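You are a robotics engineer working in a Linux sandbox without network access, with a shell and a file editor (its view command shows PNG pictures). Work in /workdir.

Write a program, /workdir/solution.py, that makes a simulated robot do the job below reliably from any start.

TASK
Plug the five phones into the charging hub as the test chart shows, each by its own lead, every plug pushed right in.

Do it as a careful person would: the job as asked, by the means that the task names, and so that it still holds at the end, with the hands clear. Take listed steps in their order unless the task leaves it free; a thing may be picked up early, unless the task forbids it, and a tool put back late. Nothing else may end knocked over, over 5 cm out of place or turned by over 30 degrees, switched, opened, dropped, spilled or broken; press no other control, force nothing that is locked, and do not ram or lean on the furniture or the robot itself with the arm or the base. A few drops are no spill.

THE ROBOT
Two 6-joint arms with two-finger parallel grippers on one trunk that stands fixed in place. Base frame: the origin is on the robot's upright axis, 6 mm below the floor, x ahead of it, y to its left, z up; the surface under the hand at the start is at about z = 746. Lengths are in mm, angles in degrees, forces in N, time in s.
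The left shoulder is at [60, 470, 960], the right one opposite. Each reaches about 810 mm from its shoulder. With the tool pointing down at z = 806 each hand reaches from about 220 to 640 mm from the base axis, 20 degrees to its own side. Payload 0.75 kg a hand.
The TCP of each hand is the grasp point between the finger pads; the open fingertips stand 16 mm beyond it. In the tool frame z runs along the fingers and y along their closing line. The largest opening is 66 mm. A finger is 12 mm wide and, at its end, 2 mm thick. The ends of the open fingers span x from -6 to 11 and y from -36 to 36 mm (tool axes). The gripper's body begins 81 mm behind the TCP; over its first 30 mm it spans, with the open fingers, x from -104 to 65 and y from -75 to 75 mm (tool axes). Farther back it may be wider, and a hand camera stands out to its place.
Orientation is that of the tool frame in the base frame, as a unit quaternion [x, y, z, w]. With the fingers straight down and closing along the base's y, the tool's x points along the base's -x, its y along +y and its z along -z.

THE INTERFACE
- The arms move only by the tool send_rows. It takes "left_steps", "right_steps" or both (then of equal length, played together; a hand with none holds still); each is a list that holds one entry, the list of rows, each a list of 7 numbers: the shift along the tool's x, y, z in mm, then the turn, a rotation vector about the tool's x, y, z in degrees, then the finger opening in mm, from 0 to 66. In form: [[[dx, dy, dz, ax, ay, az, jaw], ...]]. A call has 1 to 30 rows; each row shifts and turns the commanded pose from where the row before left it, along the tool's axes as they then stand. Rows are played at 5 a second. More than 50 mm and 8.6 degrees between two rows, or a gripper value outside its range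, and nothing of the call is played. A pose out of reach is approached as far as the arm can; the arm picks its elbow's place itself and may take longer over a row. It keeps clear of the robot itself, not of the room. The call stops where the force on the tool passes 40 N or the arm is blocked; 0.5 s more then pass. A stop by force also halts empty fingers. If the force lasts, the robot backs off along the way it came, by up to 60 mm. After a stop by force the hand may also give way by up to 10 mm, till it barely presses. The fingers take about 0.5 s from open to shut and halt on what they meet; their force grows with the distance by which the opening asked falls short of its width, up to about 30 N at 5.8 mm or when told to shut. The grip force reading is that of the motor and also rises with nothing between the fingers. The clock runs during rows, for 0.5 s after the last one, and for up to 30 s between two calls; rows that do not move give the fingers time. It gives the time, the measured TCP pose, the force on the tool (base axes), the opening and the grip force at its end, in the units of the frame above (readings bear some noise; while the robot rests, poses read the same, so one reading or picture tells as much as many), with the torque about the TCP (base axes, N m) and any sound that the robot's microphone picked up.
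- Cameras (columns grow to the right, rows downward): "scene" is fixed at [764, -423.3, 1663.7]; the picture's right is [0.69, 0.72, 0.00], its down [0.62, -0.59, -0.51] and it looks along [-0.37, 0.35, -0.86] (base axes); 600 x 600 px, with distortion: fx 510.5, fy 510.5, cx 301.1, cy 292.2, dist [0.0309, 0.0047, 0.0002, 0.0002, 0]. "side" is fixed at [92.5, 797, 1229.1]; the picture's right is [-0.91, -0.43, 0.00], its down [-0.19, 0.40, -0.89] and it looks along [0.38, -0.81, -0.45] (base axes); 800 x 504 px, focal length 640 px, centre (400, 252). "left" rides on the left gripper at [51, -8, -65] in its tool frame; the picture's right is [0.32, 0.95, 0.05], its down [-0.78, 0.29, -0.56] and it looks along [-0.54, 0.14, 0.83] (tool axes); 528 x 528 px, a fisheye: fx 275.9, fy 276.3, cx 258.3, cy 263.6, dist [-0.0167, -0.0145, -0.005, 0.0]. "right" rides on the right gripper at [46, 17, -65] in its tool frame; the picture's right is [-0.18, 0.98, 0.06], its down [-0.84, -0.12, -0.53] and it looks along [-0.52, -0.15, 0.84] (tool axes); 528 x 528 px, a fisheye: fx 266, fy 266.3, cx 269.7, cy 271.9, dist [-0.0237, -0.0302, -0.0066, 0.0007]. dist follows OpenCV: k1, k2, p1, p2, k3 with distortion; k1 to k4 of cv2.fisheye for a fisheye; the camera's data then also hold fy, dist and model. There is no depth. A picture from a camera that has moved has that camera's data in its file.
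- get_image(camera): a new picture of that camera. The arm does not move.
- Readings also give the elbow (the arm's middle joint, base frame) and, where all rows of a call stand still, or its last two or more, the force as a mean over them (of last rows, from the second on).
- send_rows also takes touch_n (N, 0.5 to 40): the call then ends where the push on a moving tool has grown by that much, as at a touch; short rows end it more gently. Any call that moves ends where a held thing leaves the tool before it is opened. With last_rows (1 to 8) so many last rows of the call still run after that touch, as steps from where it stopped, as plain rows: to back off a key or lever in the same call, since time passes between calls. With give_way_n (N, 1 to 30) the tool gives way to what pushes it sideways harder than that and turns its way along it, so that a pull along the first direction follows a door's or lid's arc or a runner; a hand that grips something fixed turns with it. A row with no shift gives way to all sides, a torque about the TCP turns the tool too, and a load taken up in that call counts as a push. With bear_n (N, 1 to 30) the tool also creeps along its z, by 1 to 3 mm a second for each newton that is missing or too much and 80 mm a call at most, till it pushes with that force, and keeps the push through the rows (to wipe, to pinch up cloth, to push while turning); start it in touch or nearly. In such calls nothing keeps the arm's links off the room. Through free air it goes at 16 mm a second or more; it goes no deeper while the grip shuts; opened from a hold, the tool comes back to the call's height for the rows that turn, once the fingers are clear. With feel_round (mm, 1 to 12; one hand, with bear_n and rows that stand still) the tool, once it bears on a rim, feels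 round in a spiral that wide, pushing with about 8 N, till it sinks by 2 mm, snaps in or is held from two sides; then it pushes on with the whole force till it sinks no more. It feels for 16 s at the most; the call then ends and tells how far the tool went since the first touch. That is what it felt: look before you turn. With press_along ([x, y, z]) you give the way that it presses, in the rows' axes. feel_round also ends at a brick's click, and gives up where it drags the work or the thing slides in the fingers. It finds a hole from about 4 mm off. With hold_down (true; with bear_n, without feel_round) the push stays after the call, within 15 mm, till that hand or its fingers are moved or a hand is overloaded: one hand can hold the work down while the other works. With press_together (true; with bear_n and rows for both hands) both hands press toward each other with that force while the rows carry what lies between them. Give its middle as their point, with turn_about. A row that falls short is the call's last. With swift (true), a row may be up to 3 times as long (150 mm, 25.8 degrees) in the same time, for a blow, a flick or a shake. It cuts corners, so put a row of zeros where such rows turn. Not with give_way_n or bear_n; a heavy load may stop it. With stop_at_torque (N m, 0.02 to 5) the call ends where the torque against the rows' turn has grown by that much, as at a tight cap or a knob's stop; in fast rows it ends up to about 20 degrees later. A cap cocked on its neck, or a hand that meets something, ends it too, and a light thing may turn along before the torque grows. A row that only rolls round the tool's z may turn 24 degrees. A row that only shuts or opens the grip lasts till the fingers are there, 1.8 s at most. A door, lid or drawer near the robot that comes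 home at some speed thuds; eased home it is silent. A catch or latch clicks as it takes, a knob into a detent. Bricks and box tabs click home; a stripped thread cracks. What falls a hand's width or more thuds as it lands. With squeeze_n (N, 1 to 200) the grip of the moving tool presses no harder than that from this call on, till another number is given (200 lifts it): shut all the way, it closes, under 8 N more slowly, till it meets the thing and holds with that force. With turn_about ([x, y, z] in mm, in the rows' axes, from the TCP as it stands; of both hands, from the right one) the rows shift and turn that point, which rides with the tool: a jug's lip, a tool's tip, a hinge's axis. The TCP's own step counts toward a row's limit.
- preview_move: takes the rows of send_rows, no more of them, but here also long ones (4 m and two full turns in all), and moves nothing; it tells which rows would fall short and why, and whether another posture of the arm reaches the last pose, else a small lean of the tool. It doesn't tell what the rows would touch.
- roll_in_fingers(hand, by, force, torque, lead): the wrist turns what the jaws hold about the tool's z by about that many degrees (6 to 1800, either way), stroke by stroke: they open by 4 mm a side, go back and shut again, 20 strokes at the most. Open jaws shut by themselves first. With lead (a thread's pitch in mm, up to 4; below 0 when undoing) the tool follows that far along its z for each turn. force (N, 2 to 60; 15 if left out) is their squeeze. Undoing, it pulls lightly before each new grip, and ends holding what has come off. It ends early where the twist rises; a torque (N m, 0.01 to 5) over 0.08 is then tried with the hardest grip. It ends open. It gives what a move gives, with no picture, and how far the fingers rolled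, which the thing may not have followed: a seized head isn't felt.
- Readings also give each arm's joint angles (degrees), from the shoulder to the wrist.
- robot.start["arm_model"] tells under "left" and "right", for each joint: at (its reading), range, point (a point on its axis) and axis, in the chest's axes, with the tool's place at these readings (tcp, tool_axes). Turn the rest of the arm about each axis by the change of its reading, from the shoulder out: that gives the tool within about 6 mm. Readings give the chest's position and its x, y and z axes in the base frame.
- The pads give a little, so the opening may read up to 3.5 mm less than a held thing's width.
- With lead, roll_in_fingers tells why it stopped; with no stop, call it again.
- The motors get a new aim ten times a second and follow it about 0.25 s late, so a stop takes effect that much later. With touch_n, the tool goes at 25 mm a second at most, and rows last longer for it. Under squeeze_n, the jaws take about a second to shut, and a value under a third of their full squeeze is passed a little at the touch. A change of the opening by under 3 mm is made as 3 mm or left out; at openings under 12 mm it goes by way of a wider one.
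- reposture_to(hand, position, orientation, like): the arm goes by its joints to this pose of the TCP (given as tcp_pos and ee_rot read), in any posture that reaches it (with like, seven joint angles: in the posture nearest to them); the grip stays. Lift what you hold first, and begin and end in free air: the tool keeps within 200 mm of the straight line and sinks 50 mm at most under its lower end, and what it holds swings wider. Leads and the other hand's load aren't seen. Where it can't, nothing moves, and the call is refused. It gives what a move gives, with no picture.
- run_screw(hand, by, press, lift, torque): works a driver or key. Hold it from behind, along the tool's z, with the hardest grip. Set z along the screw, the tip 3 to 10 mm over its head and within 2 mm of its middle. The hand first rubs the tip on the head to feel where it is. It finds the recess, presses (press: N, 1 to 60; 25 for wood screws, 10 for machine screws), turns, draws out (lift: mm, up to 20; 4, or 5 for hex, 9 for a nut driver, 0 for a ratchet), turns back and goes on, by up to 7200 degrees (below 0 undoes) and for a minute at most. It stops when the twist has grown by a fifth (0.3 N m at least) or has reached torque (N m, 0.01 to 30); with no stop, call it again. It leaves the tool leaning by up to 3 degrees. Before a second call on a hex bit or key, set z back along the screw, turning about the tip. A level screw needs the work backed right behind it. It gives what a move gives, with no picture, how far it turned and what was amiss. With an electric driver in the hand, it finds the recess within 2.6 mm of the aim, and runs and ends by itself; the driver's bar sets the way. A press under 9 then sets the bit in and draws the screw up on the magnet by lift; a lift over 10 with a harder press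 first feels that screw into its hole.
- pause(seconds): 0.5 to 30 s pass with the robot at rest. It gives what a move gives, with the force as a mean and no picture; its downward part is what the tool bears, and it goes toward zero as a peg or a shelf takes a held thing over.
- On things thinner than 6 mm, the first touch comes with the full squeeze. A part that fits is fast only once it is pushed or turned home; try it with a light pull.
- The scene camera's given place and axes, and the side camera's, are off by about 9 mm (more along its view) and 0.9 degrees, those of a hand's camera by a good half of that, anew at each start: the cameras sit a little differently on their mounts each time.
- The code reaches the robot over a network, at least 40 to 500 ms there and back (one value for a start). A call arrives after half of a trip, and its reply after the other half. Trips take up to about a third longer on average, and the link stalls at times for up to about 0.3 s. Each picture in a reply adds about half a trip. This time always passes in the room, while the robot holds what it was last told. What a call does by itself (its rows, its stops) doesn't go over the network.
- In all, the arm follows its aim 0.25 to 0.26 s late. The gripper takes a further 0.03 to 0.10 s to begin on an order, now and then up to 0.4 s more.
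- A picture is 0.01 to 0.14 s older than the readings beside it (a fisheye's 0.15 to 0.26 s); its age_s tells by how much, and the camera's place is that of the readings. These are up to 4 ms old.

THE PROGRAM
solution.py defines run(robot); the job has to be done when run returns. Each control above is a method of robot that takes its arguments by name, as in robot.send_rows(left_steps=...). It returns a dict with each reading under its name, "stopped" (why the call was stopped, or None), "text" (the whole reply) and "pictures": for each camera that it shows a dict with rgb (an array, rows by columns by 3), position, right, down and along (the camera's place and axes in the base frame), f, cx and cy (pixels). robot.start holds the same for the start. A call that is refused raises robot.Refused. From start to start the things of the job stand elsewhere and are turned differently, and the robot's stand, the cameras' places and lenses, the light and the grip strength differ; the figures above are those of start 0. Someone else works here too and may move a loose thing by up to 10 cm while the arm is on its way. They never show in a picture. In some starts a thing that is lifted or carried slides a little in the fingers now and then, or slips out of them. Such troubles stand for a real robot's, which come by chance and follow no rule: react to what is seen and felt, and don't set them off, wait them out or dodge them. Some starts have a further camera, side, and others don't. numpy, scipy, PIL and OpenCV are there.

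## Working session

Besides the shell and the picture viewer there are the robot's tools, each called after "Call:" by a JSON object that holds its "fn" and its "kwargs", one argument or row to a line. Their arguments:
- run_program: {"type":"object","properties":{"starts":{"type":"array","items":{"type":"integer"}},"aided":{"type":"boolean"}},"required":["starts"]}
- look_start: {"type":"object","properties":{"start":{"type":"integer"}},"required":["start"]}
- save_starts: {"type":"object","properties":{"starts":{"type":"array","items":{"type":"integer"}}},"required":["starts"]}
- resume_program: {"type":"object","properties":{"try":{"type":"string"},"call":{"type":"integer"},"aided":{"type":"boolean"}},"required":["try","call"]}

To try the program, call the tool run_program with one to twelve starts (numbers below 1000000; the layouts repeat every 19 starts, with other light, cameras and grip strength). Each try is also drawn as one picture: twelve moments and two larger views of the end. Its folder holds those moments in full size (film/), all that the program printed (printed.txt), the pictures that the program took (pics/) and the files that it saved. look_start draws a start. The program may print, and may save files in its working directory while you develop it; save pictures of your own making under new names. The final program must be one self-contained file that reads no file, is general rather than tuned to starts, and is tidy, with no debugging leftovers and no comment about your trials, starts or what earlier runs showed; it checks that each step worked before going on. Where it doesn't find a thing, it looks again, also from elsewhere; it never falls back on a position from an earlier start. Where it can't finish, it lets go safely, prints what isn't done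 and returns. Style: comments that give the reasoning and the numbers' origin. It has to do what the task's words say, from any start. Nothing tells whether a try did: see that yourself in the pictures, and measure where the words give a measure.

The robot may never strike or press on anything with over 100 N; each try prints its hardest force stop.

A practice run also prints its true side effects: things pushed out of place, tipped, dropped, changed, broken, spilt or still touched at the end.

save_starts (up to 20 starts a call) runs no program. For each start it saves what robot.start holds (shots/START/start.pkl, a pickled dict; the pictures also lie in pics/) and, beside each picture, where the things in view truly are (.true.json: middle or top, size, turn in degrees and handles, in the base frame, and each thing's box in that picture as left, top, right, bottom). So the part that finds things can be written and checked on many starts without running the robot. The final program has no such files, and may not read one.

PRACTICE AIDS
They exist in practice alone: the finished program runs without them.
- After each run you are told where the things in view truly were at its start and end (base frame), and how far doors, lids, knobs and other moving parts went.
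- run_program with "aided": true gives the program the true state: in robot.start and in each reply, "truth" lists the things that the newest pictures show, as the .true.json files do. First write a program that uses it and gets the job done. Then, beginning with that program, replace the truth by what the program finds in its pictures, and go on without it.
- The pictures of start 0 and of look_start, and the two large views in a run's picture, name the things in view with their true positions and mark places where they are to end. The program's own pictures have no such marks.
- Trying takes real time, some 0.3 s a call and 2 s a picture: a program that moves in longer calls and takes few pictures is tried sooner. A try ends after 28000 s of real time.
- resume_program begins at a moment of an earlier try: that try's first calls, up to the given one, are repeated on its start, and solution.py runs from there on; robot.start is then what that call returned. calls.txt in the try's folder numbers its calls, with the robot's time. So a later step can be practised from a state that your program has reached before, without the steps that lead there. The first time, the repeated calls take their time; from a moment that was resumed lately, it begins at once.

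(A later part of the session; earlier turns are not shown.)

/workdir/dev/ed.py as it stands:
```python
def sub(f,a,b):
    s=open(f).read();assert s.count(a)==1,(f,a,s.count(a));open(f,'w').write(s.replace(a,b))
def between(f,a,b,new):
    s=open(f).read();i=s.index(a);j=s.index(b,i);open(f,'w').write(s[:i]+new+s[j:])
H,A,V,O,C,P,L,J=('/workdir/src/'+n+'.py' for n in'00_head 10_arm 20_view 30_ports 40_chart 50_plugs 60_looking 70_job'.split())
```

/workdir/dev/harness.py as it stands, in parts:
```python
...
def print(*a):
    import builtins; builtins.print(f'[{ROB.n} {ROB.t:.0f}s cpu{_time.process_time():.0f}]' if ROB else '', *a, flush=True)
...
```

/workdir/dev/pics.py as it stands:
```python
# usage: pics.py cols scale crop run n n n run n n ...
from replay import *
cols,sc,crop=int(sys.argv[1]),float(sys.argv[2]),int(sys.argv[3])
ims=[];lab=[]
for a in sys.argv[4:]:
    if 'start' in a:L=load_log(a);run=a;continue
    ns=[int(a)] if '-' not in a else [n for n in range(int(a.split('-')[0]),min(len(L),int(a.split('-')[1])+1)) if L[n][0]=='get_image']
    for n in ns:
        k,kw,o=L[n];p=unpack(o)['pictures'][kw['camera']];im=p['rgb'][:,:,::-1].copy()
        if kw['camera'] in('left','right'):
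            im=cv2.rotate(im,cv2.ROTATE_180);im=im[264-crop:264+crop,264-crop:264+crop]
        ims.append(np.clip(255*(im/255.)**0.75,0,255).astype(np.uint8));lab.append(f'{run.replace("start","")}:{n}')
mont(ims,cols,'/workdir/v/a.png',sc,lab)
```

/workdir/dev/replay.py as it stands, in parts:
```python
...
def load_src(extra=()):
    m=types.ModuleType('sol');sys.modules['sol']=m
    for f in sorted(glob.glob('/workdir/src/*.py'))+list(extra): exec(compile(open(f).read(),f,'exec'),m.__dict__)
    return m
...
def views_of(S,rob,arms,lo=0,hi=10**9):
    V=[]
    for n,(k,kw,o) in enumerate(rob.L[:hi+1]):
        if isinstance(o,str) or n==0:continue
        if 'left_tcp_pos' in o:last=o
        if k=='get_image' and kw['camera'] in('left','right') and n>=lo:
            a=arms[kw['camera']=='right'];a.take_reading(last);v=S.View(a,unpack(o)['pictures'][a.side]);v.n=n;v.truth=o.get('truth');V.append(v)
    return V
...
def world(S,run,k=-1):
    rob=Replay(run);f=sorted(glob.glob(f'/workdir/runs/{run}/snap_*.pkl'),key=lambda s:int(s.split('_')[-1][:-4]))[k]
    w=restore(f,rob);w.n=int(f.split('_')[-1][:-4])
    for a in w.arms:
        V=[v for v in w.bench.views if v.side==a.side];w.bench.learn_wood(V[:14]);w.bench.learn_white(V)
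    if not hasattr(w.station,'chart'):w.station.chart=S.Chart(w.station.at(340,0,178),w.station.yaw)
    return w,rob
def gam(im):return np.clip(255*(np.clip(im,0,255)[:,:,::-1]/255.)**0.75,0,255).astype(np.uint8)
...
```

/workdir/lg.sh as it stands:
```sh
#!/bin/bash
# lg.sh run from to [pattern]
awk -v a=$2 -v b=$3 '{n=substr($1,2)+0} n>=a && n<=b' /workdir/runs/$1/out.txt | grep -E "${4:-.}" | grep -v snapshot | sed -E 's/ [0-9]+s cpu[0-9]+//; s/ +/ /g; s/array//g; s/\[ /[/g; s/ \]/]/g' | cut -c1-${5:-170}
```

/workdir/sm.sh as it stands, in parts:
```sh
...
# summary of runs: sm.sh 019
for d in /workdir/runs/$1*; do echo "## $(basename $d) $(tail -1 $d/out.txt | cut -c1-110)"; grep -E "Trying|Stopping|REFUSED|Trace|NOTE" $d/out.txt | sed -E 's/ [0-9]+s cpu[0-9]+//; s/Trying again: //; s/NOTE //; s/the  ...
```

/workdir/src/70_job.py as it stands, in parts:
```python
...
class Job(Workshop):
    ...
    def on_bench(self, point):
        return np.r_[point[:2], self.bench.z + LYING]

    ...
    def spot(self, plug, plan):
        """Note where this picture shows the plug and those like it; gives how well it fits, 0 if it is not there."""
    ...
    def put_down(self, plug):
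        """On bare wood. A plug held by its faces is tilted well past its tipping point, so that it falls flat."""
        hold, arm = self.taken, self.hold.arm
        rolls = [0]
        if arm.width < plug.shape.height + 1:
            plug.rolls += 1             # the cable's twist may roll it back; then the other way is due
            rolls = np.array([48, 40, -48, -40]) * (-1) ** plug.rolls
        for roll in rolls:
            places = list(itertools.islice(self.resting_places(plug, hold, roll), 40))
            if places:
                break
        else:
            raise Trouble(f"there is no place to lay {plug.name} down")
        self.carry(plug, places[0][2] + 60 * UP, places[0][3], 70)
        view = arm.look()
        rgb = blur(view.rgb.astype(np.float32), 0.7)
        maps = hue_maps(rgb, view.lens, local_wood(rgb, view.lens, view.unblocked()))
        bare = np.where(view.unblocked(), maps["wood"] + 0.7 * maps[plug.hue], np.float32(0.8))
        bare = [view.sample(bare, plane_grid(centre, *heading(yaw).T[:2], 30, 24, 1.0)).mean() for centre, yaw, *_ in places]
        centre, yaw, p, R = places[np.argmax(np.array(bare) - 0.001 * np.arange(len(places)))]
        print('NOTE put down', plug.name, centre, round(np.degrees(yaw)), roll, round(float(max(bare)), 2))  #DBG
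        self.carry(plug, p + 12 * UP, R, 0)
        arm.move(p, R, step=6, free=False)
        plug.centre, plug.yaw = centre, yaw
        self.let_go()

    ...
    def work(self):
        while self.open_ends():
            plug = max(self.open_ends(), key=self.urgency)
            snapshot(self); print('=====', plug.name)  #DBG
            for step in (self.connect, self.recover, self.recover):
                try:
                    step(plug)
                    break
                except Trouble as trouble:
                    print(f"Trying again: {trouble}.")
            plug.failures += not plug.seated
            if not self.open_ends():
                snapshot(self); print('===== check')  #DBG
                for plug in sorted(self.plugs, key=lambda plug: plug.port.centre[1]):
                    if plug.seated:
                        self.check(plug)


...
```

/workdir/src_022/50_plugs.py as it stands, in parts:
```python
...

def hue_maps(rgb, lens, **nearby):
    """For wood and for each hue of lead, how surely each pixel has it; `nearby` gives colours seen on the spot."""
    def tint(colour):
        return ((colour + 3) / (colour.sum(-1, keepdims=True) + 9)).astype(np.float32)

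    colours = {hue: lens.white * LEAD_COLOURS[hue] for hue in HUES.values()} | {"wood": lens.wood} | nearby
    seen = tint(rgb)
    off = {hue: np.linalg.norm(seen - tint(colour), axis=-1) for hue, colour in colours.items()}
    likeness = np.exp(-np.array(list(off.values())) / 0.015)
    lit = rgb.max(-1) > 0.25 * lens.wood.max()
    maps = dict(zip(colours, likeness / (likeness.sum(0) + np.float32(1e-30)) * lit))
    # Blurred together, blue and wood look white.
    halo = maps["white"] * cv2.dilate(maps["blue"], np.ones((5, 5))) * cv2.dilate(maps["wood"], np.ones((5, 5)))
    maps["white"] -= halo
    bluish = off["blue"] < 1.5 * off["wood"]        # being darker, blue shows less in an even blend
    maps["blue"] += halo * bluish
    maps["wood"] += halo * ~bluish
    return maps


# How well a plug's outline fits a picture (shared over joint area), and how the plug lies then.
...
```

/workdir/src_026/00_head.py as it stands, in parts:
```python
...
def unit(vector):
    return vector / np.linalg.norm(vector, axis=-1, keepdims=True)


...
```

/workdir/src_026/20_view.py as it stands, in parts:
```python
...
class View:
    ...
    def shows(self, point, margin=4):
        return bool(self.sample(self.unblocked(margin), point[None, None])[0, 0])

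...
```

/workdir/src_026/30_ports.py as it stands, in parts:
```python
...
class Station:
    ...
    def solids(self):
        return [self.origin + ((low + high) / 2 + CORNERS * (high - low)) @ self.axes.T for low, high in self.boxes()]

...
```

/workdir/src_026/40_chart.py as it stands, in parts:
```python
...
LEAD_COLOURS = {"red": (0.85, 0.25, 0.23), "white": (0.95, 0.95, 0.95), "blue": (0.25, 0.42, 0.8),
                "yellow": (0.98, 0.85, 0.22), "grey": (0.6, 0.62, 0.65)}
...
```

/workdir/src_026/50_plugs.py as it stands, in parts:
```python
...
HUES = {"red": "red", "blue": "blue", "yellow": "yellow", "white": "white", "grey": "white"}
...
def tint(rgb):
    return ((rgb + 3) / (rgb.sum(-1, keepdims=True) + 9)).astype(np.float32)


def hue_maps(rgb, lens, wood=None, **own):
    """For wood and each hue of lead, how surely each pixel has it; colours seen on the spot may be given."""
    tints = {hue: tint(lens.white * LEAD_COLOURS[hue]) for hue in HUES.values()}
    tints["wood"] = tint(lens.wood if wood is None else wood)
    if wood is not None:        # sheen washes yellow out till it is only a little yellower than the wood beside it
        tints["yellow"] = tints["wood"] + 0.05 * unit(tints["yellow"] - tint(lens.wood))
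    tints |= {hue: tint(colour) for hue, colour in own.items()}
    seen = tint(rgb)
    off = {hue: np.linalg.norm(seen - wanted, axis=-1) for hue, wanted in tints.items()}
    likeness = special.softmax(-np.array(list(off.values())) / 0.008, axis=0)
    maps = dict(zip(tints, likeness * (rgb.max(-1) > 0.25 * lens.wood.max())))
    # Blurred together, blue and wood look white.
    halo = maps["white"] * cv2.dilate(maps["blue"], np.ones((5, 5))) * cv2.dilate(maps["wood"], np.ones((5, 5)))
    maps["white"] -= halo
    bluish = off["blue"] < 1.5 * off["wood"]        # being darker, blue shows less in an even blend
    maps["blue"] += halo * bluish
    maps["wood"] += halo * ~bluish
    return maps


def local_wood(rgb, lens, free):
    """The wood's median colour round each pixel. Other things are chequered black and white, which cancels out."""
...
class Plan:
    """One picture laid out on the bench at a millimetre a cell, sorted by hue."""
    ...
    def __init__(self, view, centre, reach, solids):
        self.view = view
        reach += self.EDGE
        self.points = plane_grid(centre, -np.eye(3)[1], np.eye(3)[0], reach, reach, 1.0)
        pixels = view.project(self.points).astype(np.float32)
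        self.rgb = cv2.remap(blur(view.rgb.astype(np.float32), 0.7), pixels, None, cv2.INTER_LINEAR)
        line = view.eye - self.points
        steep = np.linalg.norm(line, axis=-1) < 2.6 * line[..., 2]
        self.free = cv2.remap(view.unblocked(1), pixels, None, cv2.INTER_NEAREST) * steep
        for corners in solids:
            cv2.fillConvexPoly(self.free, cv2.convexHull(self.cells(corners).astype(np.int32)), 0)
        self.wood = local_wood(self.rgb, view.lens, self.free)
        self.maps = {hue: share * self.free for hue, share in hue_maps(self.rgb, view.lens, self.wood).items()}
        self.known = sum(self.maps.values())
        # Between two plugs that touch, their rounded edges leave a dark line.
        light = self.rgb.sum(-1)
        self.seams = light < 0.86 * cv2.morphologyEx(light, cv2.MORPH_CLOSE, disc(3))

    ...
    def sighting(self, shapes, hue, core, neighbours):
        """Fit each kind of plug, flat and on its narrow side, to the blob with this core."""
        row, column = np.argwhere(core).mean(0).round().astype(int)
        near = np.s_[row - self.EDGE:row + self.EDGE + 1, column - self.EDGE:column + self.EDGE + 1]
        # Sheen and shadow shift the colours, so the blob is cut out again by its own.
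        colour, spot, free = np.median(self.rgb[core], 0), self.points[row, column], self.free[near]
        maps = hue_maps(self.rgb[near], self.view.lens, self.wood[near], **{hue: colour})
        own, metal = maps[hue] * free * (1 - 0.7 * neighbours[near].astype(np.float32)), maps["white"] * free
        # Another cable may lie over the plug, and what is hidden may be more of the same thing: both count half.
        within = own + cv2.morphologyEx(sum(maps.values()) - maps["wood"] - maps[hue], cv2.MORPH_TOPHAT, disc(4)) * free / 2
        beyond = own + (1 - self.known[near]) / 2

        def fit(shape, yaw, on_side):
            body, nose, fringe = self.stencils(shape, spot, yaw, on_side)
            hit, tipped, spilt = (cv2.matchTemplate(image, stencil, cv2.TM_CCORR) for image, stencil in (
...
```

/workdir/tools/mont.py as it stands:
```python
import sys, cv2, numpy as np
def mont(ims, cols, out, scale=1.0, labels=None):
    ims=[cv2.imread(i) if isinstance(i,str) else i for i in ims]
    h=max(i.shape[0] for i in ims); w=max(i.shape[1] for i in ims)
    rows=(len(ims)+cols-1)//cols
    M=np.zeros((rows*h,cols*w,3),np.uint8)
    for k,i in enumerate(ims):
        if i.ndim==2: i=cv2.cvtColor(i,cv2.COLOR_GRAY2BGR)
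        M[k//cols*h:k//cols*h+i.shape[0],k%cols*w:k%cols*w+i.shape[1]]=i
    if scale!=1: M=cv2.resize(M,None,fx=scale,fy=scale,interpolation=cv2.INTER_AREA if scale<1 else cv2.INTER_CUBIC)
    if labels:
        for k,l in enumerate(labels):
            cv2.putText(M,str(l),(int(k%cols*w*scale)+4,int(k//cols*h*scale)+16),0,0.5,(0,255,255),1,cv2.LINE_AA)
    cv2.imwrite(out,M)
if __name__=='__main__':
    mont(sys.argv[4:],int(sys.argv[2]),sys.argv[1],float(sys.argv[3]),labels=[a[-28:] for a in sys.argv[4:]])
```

```bash
cd /workdir && cp -r src src_026 && for d in runs/026*; do echo "## $(basename $d) $(tail -1 $d/out.txt | cut -c1-130) | missed $(grep -c 'NOTE missed' $d/out.txt) putdown $(grep -c 'NOTE put' $d/out.txt)"; grep -E "Trying|Stopping|REFUSED|Trace|NOTE check" $d/out.txt | sed -E 's/ [0-9]+s cpu[0-9]+//; s/Trying again: //; s/NOTE //; s/the //g; s/ plug//; s/ +/ /g' | cut -c1-60 | head -20 | tr '\n' ' '; echo; done
```

```text
## 026_start27 [476 1010s cpu86] All five phones are plugged in as the chart shows. | missed 0 putdown 4

## 026_start28 [443 981s cpu77] All five phones are plugged in as the chart shows. | missed 0 putdown 2

## 026_start30 [608 1243s cpu87] Not plugged in: the wide red plug, the slim red plug, the wide grey plug. | missed 0 putdown 2
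[302] slim red lies out of reach. [304] slim red lies out of reach. [336] wide grey was not gripped cleanly. [347] wide grey was not gripped cleanly. [362] wide red was not gripped cleanly. [375] wide red was not gripped cleanly. [414] wide grey was not gripped cleanly. [427] wide grey was not gripped cleanly. [477] slim red was not found. [484] wide red lies out of reach. [490] wide red lies out of reach. [537] slim red was not found. [548] wide grey was not gripped cleanly. [561] wide grey was not gripped cleanly. [568] wide red lies out of reach. [574] wide red lies out of reach. [586] slim red lies out of reach. [590] slim red lies out of reach. 
## 026_start31 [895 2162s cpu170] Not plugged in: the slim yellow plug. | missed 0 putdown 2
[274] wide yellow was not found. [289] right arm does not reach [364. 9. 751.]. [560] slim yellow was not found. [623] slim yellow was not found. [687] slim yellow was not found. [749] slim yellow was not found. [811] slim yellow was not found. [874] slim yellow was not found. 
## 026_start32 [535 1058s cpu77] All five phones are plugged in as the chart shows. | missed 1 putdown 3
[411] wide red is hemmed in. [421] wide red is hemmed in. [435] slim red is hemmed in. [449] slim red is hemmed in. 
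## 026_start33 [659 1484s cpu125] Not plugged in: the slim white plug. | missed 0 putdown 2
[448] check slim white False [np.float64(7.01128981242545),  [455] slim white was not gripped cleanly. [501] slim white was not found. [547] slim white was not found. [593] slim white was not found. [639] slim white was not found. 
## 026_start34 [452 879s cpu84] All five phones are plugged in as the chart shows. | missed 0 putdown 2

## 026_start35 [953 2246s cpu129] Not plugged in: the wide yellow plug, the slim yellow plug. | missed 1 putdown 0
[436] wide yellow was not found. [484] slim yellow was not found. [526] wide yellow was not found. [574] slim yellow was not found. [616] wide yellow was not found. [664] slim yellow was not found. [706] wide yellow was not found. [754] slim yellow was not found. [796] wide yellow was not found. [844] slim yellow was not found. [886] wide yellow was not found. [934] slim yellow was not found. 
```

```bash
cd /workdir && grep -E "stock the .* (red|grey)" runs/026_start30/out.txt | cut -c1-100; ./lg.sh 026_start30 296 376 . 150; cd dev; python3 pics.py 3 1 230 026_start30 300-302 326-330 352-356
```

```text
[117 228s cpu38] stock the wide red plug [670.58 308.02 752.92] 0.78 1.04
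[117 228s cpu38] stock the slim red plug [662.73 268.17 752.92] 0.81 1.24
[117 228s cpu38] stock the wide grey plug [ 601.91 -222.39  752.92] 0.79 1.1
[117 228s cpu38] stock the slim grey plug [ 640.73 -298.55  752.92] 0.74 0.98
[296] push 24 [8.84 0.82 1.41] [-26.25 4.62 0.5] 15.4
[299] ===== the slim red plug
[302] spot True [(0.86, 0.75, 0.84, 673.0, 308.0, 33), (0.71, 0.86, 1.01, 667.0, 268.0, -24)]
[302] Trying again: the slim red plug lies out of reach.
[302] ===== the slim red plug
[304] spot True [(0.86, 0.74, 0.85, 673.0, 308.0, 31), (0.73, 0.87, 1.04, 668.0, 268.0, -24)]
[304] Trying again: the slim red plug lies out of reach.
[304] ===== the wide grey plug
[308] spot True [(0.68, 0.81, 0.85, 642.0, -301.0, -27), (0.72, 0.6, 0.86, 600.0, -224.0, -31)]
[311] pick right gaps 6.0 6.0 hue [0.99 1.] z [-0.17 0.2 -0.96] q [19. 59. 45. 16. 74. -137.]
[313] above [-0.31 -2.07 9.22]
[315] shut [1.58 0.73 0.44] 15.9 16.4
[318] NOTE put down the wide grey plug [570. -270. 752.92] 50 0 1.0
[327] spot True [(0.75, 0.86, 0.89, 632.0, -306.0, -20), (0.78, 0.61, 0.87, 553.0, -271.0, 150)]
[330] pick right gaps 6.0 6.0 hue [0.99 0.99] z [0.33 -0. -0.95] q [16. 59. 48. 14. 87. -137.]
[332] above [0.67 -0.75 10.06]
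[334] shut [1.5 0.54 -0.27] 16.8 16.4
[336] Trying again: the wide grey plug was not gripped cleanly.
[336] ===== the wide grey plug
[339] spot True [(0.69, 0.86, 0.87, 632.0, -307.0, -21), (0.74, 0.58, 0.8, 553.0, -269.0, 156)]
[341] pick right gaps 6.0 6.0 hue [1. 1.] z [0.33 0. -0.95] q [17. 61. 44. 13. 91. -142.]
[343] above [1.28 1.56 9.25]
[345] shut [-2.35 -1.43 -0.22] 17.4 16.4
[347] Trying again: the wide grey plug was not gripped cleanly.
[347] ===== the wide red plug
[350] spot True [(0.86, 0.73, 0.95, 672.0, 308.0, 31), (0.69, 0.88, 1.18, 668.0, 268.0, -25)]
[352] pick left gaps 6.0 6.0 hue [1. 1.] z [0.34 -0.38 -0.86] q [15. 49. 72. 2. 28. 48.]
[354] above [-0.61 3.37 6.97]
[356] above [-2.39 -1.78 9.14]
[360] shut [3.36 -3.5 3.34] 0.0 16.4
[362] Trying again: the wide red plug was not gripped cleanly.
[362] ===== the wide red plug
[365] spot True [(0.81, 0.71, 0.99, 678.0, 297.0, 27), (0.6, 0.76, 1.2, 667.0, 268.0, -27)]
[367] pick left gaps 6.0 6.0 hue [0.86 0.86] z [0. -0.41 -0.91] q [10. 64. 39. 20. 63. 30.]
[369] above [-0.91 1.15 7.21]
[373] shut [0.8 1.18 -5.01] 0.0 16.4
[375] Trying again: the wide red plug was not gripped cleanly.
[375] ===== the slim grey plug
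```

View /workdir/v/a.png

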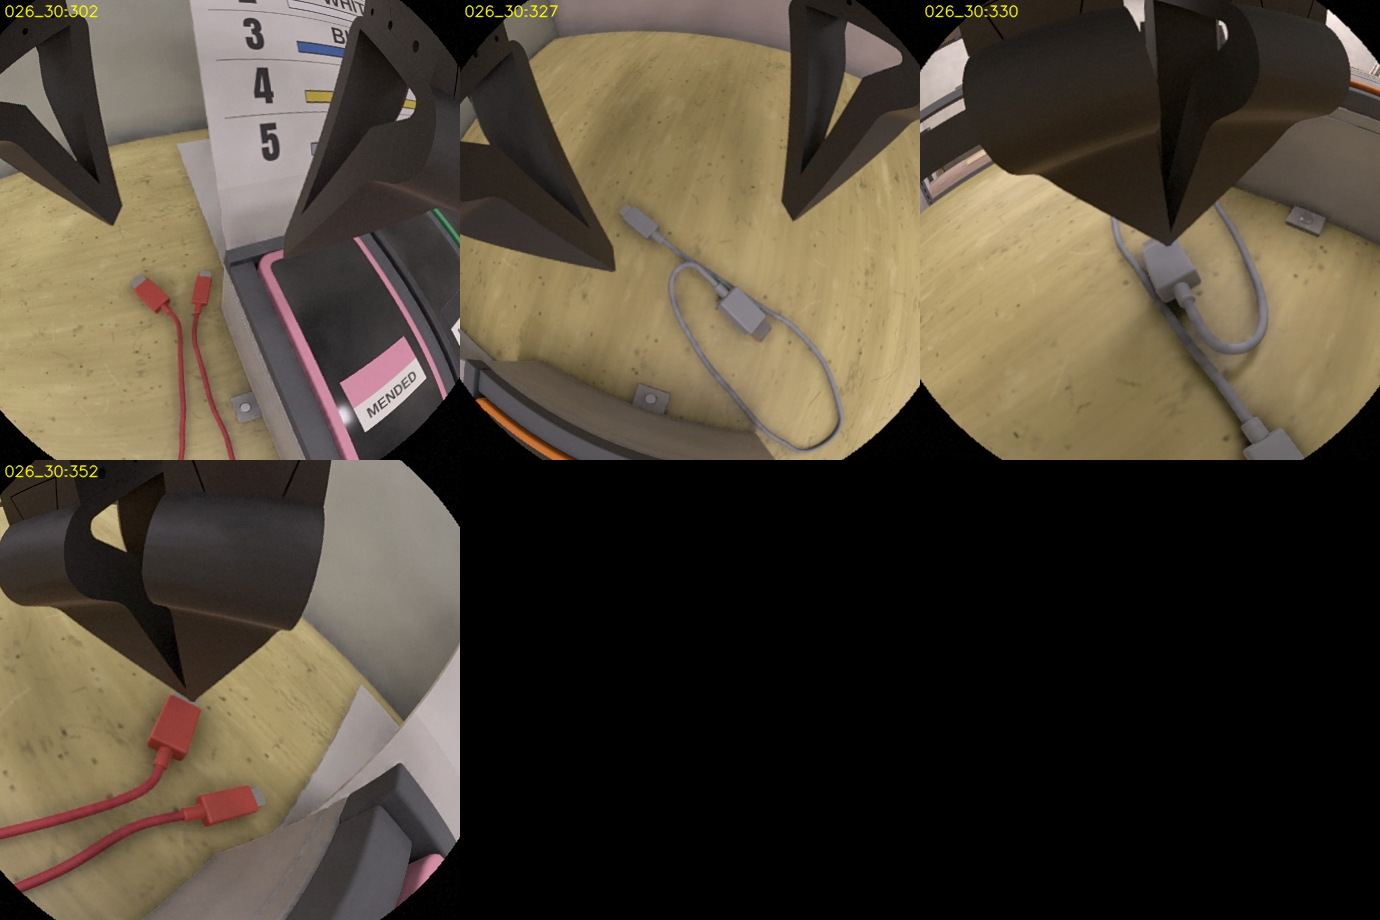

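```bash
cd /workdir && grep -E "stock the .* (yellow)" runs/026_start3[15]/out.txt | cut -c1-120; ./lg.sh 026_start31 200 300 'spot|====|pick|Try' 130 | grep -v 'False \[\]' | head -14; echo; ./lg.sh 026_start31 490 562 'spot|====' 130 | grep -v 'False \[\]'| head; echo;  ./lg.sh 026_start35 385 436 'spot|====' 130 | grep -v 'False \[\]'|head -5; echo; grep -n "===== the slim white" runs/026_start33/out.txt | head -1;  ./lg.sh 026_start33 436 460 . 130
```

```text
runs/026_start31/out.txt:[148 347s cpu65] stock the wide yellow plug [501.42 478.94 738.15] 0.69 0.8
[204] spot False [(0.54, 0.54, 0.27, 607.0, 603.0, -22), (0.7, 0.6, 0.36, 363.0, 625.0, 162)]
[206] spot True [(0.44, 0.52, 0.24, 676.0, 605.0, -11), (0.46, 0.51, 0.24, 603.0, 611.0, -19), (0.78, 0.65, 0.97, 502.0, 480.0, 15
[208] pick left gaps 6.0 6.0 hue [0.37 1.] z [0.5 -0. -0.87] q [3. 26. 123. -73. 11. 86.]
[230] spot False [(0.6, 0.69, 1.16, 365.0, 2.0, -80)]
[232] spot False [(0.48, 0.58, 1.01, 356.0, 40.0, -92)]
[274] Trying again: the wide yellow plug was not found.
[274] ===== the wide yellow plug
[282] spot True [(0.72, 0.71, 1.15, 363.0, 7.0, -78)]
[285] pick right gaps 6.0 6.0 hue [0.67 1.] z [0.22 0.04 -0.97] q [62. 66. 34. -9. 88. 134.]
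[289] Trying again: the right arm does not reach [364. 9. 751.].
[290] ===== the slim white plug
[293] spot True [(0.55, 0.56, 0.99, 661.0, 230.0, -16), (0.75, 0.87, 1.03, 583.0, 203.0, 26)]
[296] pick left gaps 6.0 6.0 hue [0.97 1.] z [-0.17 -0.2 -0.96] q [22. 60. 48. 14. 73. -138.]

[503] ===== the slim yellow plug
[506] spot False [(0.41, 0.51, 0.8, 368.0, -41.0, -66)]
[509] spot True [(0.53, 0.59, 0.86, 383.0, -74.0, 126), (0.47, 0.56, 0.86, 367.0, -41.0, -66), (0.48, 0.54, 0.8, 323.0, 53.0, 126)
[513] spot False [(0.48, 0.56, 0.79, 325.0, 50.0, 125)]
[528] spot False [(0.54, 0.47, 0.7, 433.0, 270.0, 66), (0.47, 0.52, 0.84, 349.0, 13.0, -61), (0.52, 0.6, 0.77, 324.0, 54.0, 123)]
[546] spot False [(0.48, 0.54, 0.77, 374.0, 155.0, -124)]
[560] ===== the slim yellow plug

[392] ===== the wide yellow plug
[436] ===== the slim yellow plug

13:[109 213s cpu56] ===== the slim white plug
[438] fit [3.6, 3.6, 3.6, 3.6] [0.28 -0.26 0.7] [0.6 -0.35 -0.06]
[438] gap the slim red plug [-0.57 0.05 0.]
[440] fit [3.57, 3.57, 3.57, 3.57] [0.19 0.27 0.08] [0.29 2.54 -0.64]
[440] gap the wide red plug [-0.22 -0.09 0.]
[442] fit [2.81, 3.34, 3.46, 3.34] [-7.06 -2.3 0.24] [-0.2 1.21 3.56]
[442] gap the slim white plug [7.01 1.94 0.]
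[444] fit [4.49, 4.58, 4.62, 4.62] [-8.08 -1.13 0.4] [-6. -0.41 2.8]
[444] gap the slim white plug [7.96 0.86 0.]
[446] fit [1.67, 1.73, 1.62, 1.91] [-1.63 -2.36 -2.84] [1.08 -2.46 2.11]
[446] gap the slim white plug [2.74 3. 0.]
[448] fit [2.51, 2.56, 2.69, 2.81] [-6.04 -2.34 -0.75] [1. 2.34 1.83]
[448] gap the slim white plug [6.54 2.02 0.]
[448] NOTE check the slim white plug False [np.float64(7.01128981242545), np.float64(7.962019943253862), np.float64(6.535361363738
[448] ===== the slim white plug
[451] above [-0.88 -0.45 11.25]
[453] shut [0.08 0.35 -2.44] 0.0 12.2
[455] Trying again: the slim white plug was not gripped cleanly.
[455] ===== the slim white plug
[458] spot False [(0.6, 0.54, 1.04, 460.0, 112.0, 21)]
[460] spot False []
```

```bash
cd /workdir && ./lg.sh 026_start33 109 140 'push|ROBOT' 90 | tail -5; cd dev; python3 pics.py 3 1 230 026_start31 230 509 528 026_start33 444 458 026_start35 12
```

```text
[131] push 9 [2.66 0.06 0.21] [-13.67 2.33 3.7] 11.0
[132] push 12 [2.98 0.04 0.24] [-15.15 1.79 1.2] 11.0
[133] ROBOT: ['heard: snap']
[133] push 15 [6.15 -0.23 0.39] [-16.58 2.86 0.4] 11.0
[134] push 18 [6.23 -0.29 0.33] [-20.89 3.24 0.6] 11.0
```

View /workdir/v/a.png

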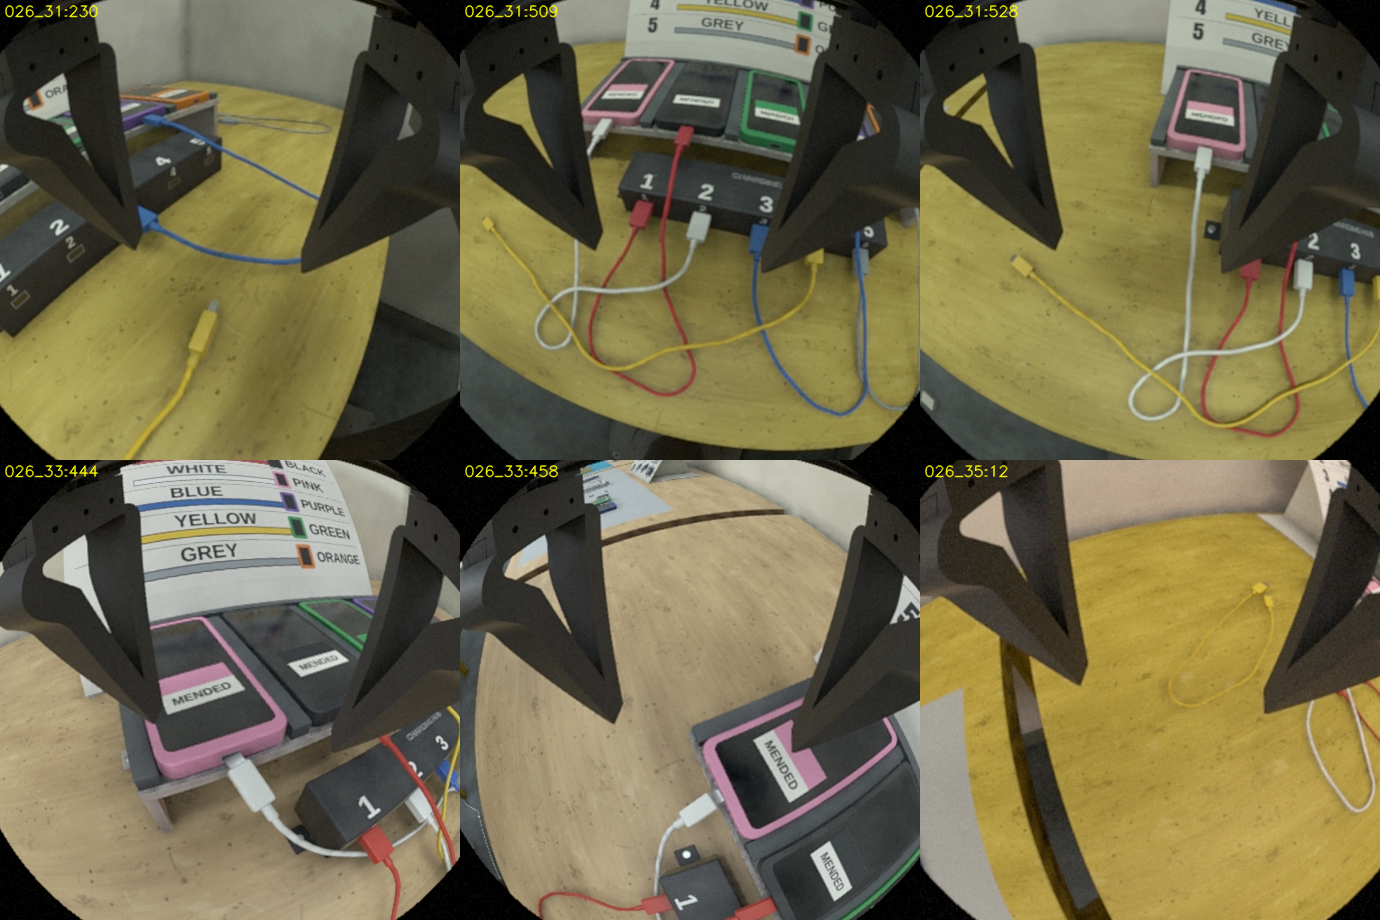

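```bash
cd /workdir && ./lg.sh 026_start33 109 330 '====|pick|fit|ROBOT' 60 | cut -c1-34 | tr '\n' ' '; cd dev; python3 pics.py 5 0.7 220 026_start33 140-250
```

```text
[109] ===== the slim white plug [114] pick left gaps 6.0 6.0 hue [ [121] fit [4.07, 4.08, 4.17, 4.07] [133] ROBOT: ['heard: snap'] [137] ===== the wide white plug [144] pick left gaps 6.0 3.0 hue [ [151] fit [4.83, 4.74, 4.7, 4.51]  [158] ROBOT: ['heard: snap'] [162] ===== the wide grey plug [167] pick right gaps 6.0 6.0 hue  [175] fit [3.95, 3.93, 4.0, 4.0] [ [183] ROBOT: ['heard: snap'] [188] ===== the slim grey plug [195] pick right gaps 6.0 6.0 hue  [202] fit [3.23, 3.23, 3.32, 3.35] [211] ROBOT: ['heard: snap'] [215] ===== the slim blue plug [220] pick right gaps 5.0 6.0 hue  [227] fit [2.63, 2.8, 2.8, 3.02] [ [234] ROBOT: ['heard: snap'] [239] ===== the wide blue plug [246] pick right gaps 6.0 6.0 hue  [253] fit [3.73, 3.73, 3.79, 4.07] [262] ROBOT: ['heard: snap'] [266] ===== the slim yellow plug [280] pick left gaps 3.0 6.0 hue [ [300] pick right gaps 6.0 6.0 hue  [308] fit [3.88, 3.91, 3.9, 4.01]  [315] ROBOT: ['heard: snap'] [319] ===== the wide yellow plug [326] pick left gaps 6.0 6.0 hue [ 
```

View /workdir/v/a.png

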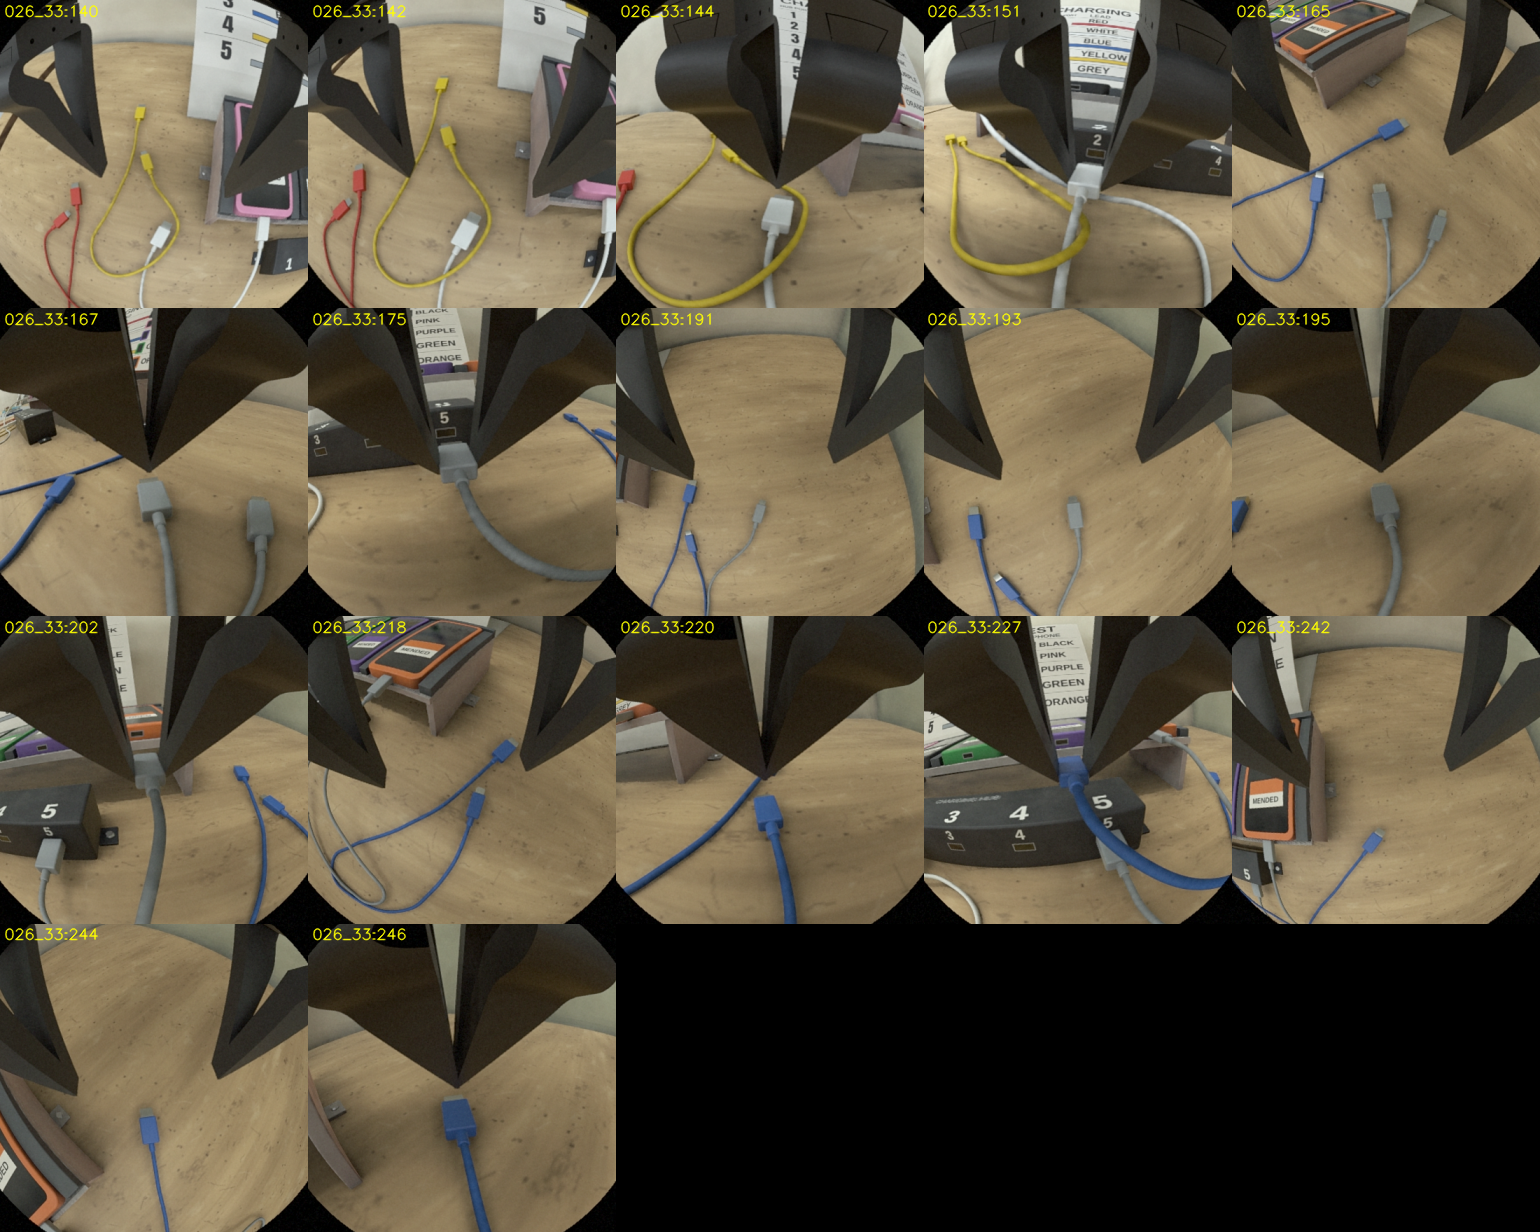

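```bash
cd /workdir/dev && cat > t34.py <<'EOF'
from replay import *
S=load_src();tint=S.tint
ims=[];lab=[]
for a in sys.argv[1:]:
    run,x,y,lo,hi=a.split(':');w,rob=world(S,run,0);c=w.on_bench([float(x),float(y)])
    V=[v for v in views_of(S,rob,w.arms,int(lo),int(hi)) if v.shows(c,15)];V.sort(key=lambda v:np.linalg.norm(v.eye-c))
    for v in V[:1]+V[2:3]:
        pl=S.Plan(v,c,10,w.station.solids());wd=pl.wood
        Y=v.lens.white*S.LEAD_COLOURS['yellow'];d=S.unit(tint(Y)-tint(v.lens.wood))
        print(run,v.n,'Y',Y,'wood',v.lens.wood,wd[60,60],'plug',pl.rgb[58:63,58:63].mean((0,1)),'d',d)
        s=(tint(pl.rgb)-tint(wd))@d;e=np.log((pl.rgb[...,:2].sum(-1)+9)/(wd[...,:2].sum(-1)+9))
        g=lambda x:cv2.cvtColor(np.clip(x,0,255).astype(np.uint8),cv2.COLOR_GRAY2BGR)
        ims+=[gam(pl.rgb),np.clip(128+(tint(pl.rgb)-tint(wd))[...,::-1]*3000,0,255).astype(np.uint8),g(100+e*500)];lab+=[run[-2:]+':'+str(v.n),'tint','exc']
mont(ims,6,'/workdir/v/a.png',2,lab)
EOF
python3 t34.py 026_start35:646:213:0:436 026_start31:501:479:0:206 026_start31:433:280:500:560
```

```text
026_start35 253 Y [221.48 179.35  41.8 ] wood [151.22 123.    44.15] [131. 105.  28.] plug [156.86 126.7   31.57] d [ 0.47  0.34 -0.81]
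026_start35 116 Y [221.48 179.35  41.8 ] wood [151.22 123.    44.15] [118.  94.  27.] plug [147.49 119.55  29.07] d [ 0.47  0.34 -0.81]
026_start31 202 Y [186.2  170.    40.04] wood [139.16 128.    57.33] [149. 138.  66.] plug [189.64 171.79  77.34] d [ 0.44  0.37 -0.82]
026_start31 204 Y [186.2  170.    40.04] wood [139.16 128.    57.33] [119. 108.  46.] plug [147.59 132.16  50.01] d [ 0.44  0.37 -0.82]
026_start31 546 Y [186.2  170.    40.04] wood [139.16 128.    57.33] [155. 144.  71.] plug [191.46 174.28  83.79] d [ 0.44  0.37 -0.82]
026_start31 534 Y [186.2  170.    40.04] wood [139.16 128.    57.33] [141. 130.  58.] plug [176.08 157.12  60.79] d [ 0.44  0.37 -0.82]
```

View /workdir/v/a.png

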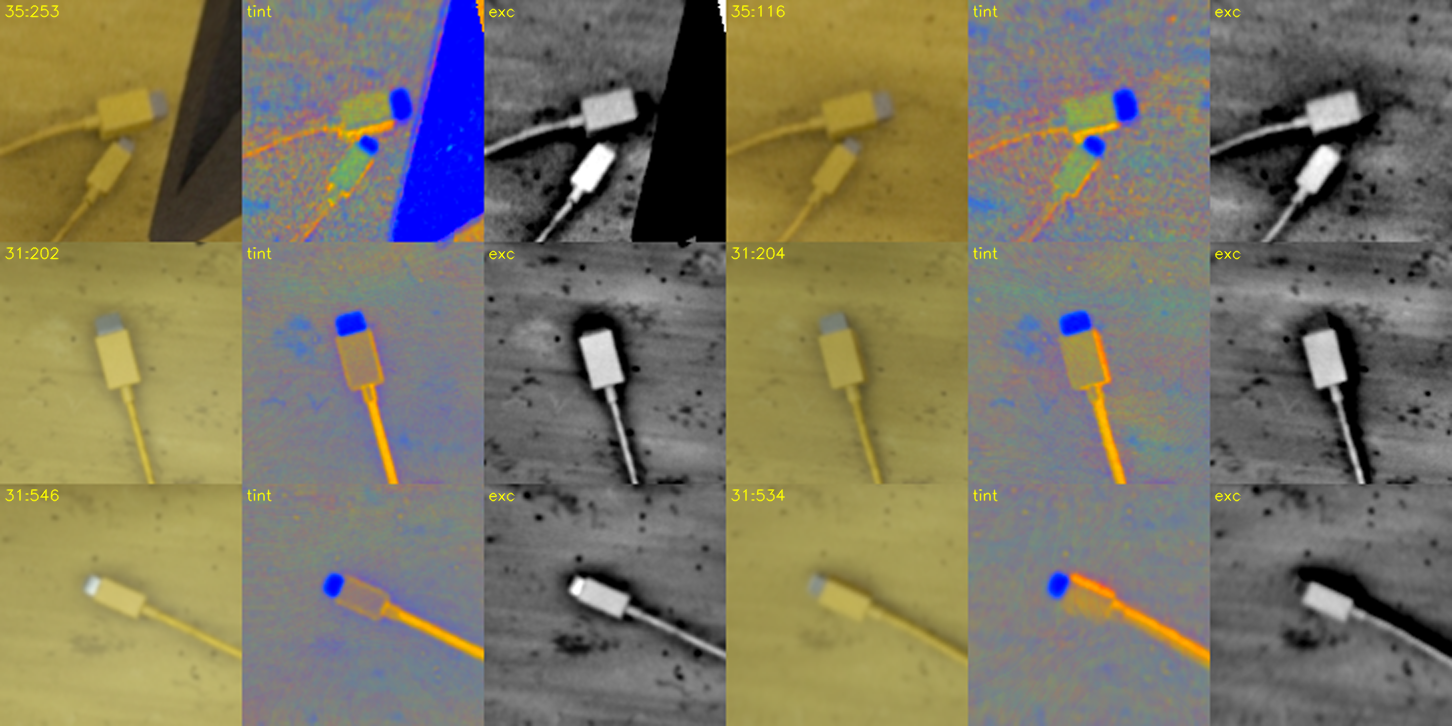

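```bash
cd /workdir/dev && python3 - <<'EOF'
from ed import *
between(P,'def hue_maps','    # Blurred together','''def hue_maps(rgb, lens, **nearby):
    """For wood and each hue of lead, how surely each pixel has it; `nearby` gives colours seen on the spot."""
    usual = {hue: lens.white * LEAD_COLOURS[hue] for hue in HUES.values()} | {"wood": lens.wood}
    seen = tint(rgb)
    off = {hue: np.linalg.norm(seen - tint(colour), axis=-1) for hue, colour in (usual | nearby).items()}
    likeness = special.softmax(-np.array(list(off.values())) / 0.008, axis=0)
    maps = dict(zip(off, likeness * (rgb.max(-1) > 0.25 * lens.wood.max())))

    def excess(colour):
        brighter = np.log((colour.sum(-1) + 9) / (nearby["wood"].sum(-1) + 9))
        yellower = (tint(colour) - tint(nearby["wood"])) @ unit(tint(usual["yellow"]) - tint(lens.wood))
        return (yellower + 0.2 * np.maximum(brighter, 0)).astype(np.float32)

    if "wood" in nearby:
        # The wood may have the very hue of the yellow lead. Then that is a fifth brighter than the wood beside it.
        limit = np.maximum(excess(nearby["yellow"]) / 2, 0.015) if "yellow" in nearby else 0.025
        either = maps["yellow"] + maps["wood"]
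        maps["yellow"] = either * special.expit((excess(rgb) - limit) / 0.003)
        maps["wood"] = either - maps["yellow"]
''')
sub(P,"hue_maps(self.rgb, view.lens, self.wood)","hue_maps(self.rgb, view.lens, wood=self.wood)")
sub(P,"self.view.lens, self.wood[near],","self.view.lens, wood=self.wood[near],")
sub(J,"view.lens, local_wood(","view.lens, wood=local_wood(")
EOF
python3 t36.py 026_start{30,31,35} 022_start{19,22,24,26} | cut -c1-200
```

```text
026_start30 0.77 52 missed {} fit [0.63 0.69 0.79] margin [-0.07 -0.    0.1 ] flip 1.0 false 17 [(0.6, 'y', 2), (0.59, 'y', 2), (0.57, 'w', 23)]
026_start31 1.31 54 missed {'slim blue': 1} fit [0.64 0.7  0.83] margin [-0.07 -0.    0.12] flip 0.0 false 47 [(0.81, 'y', 8), (0.8, 'y', 7), (0.8, 'y', 5)]Traceback (most recent call last):
  File "/workdir/dev/t36.py", line 17, in <module>
    if min(np.linalg.norm(s.centre-p.centre) for p in P)>=8:
       ~~~^^^^^^^^^^^^^^^^^^^^^^^^^^^^^^^^^^^^^^^^^^^^^^
ValueError: min() iterable argument is empty
```

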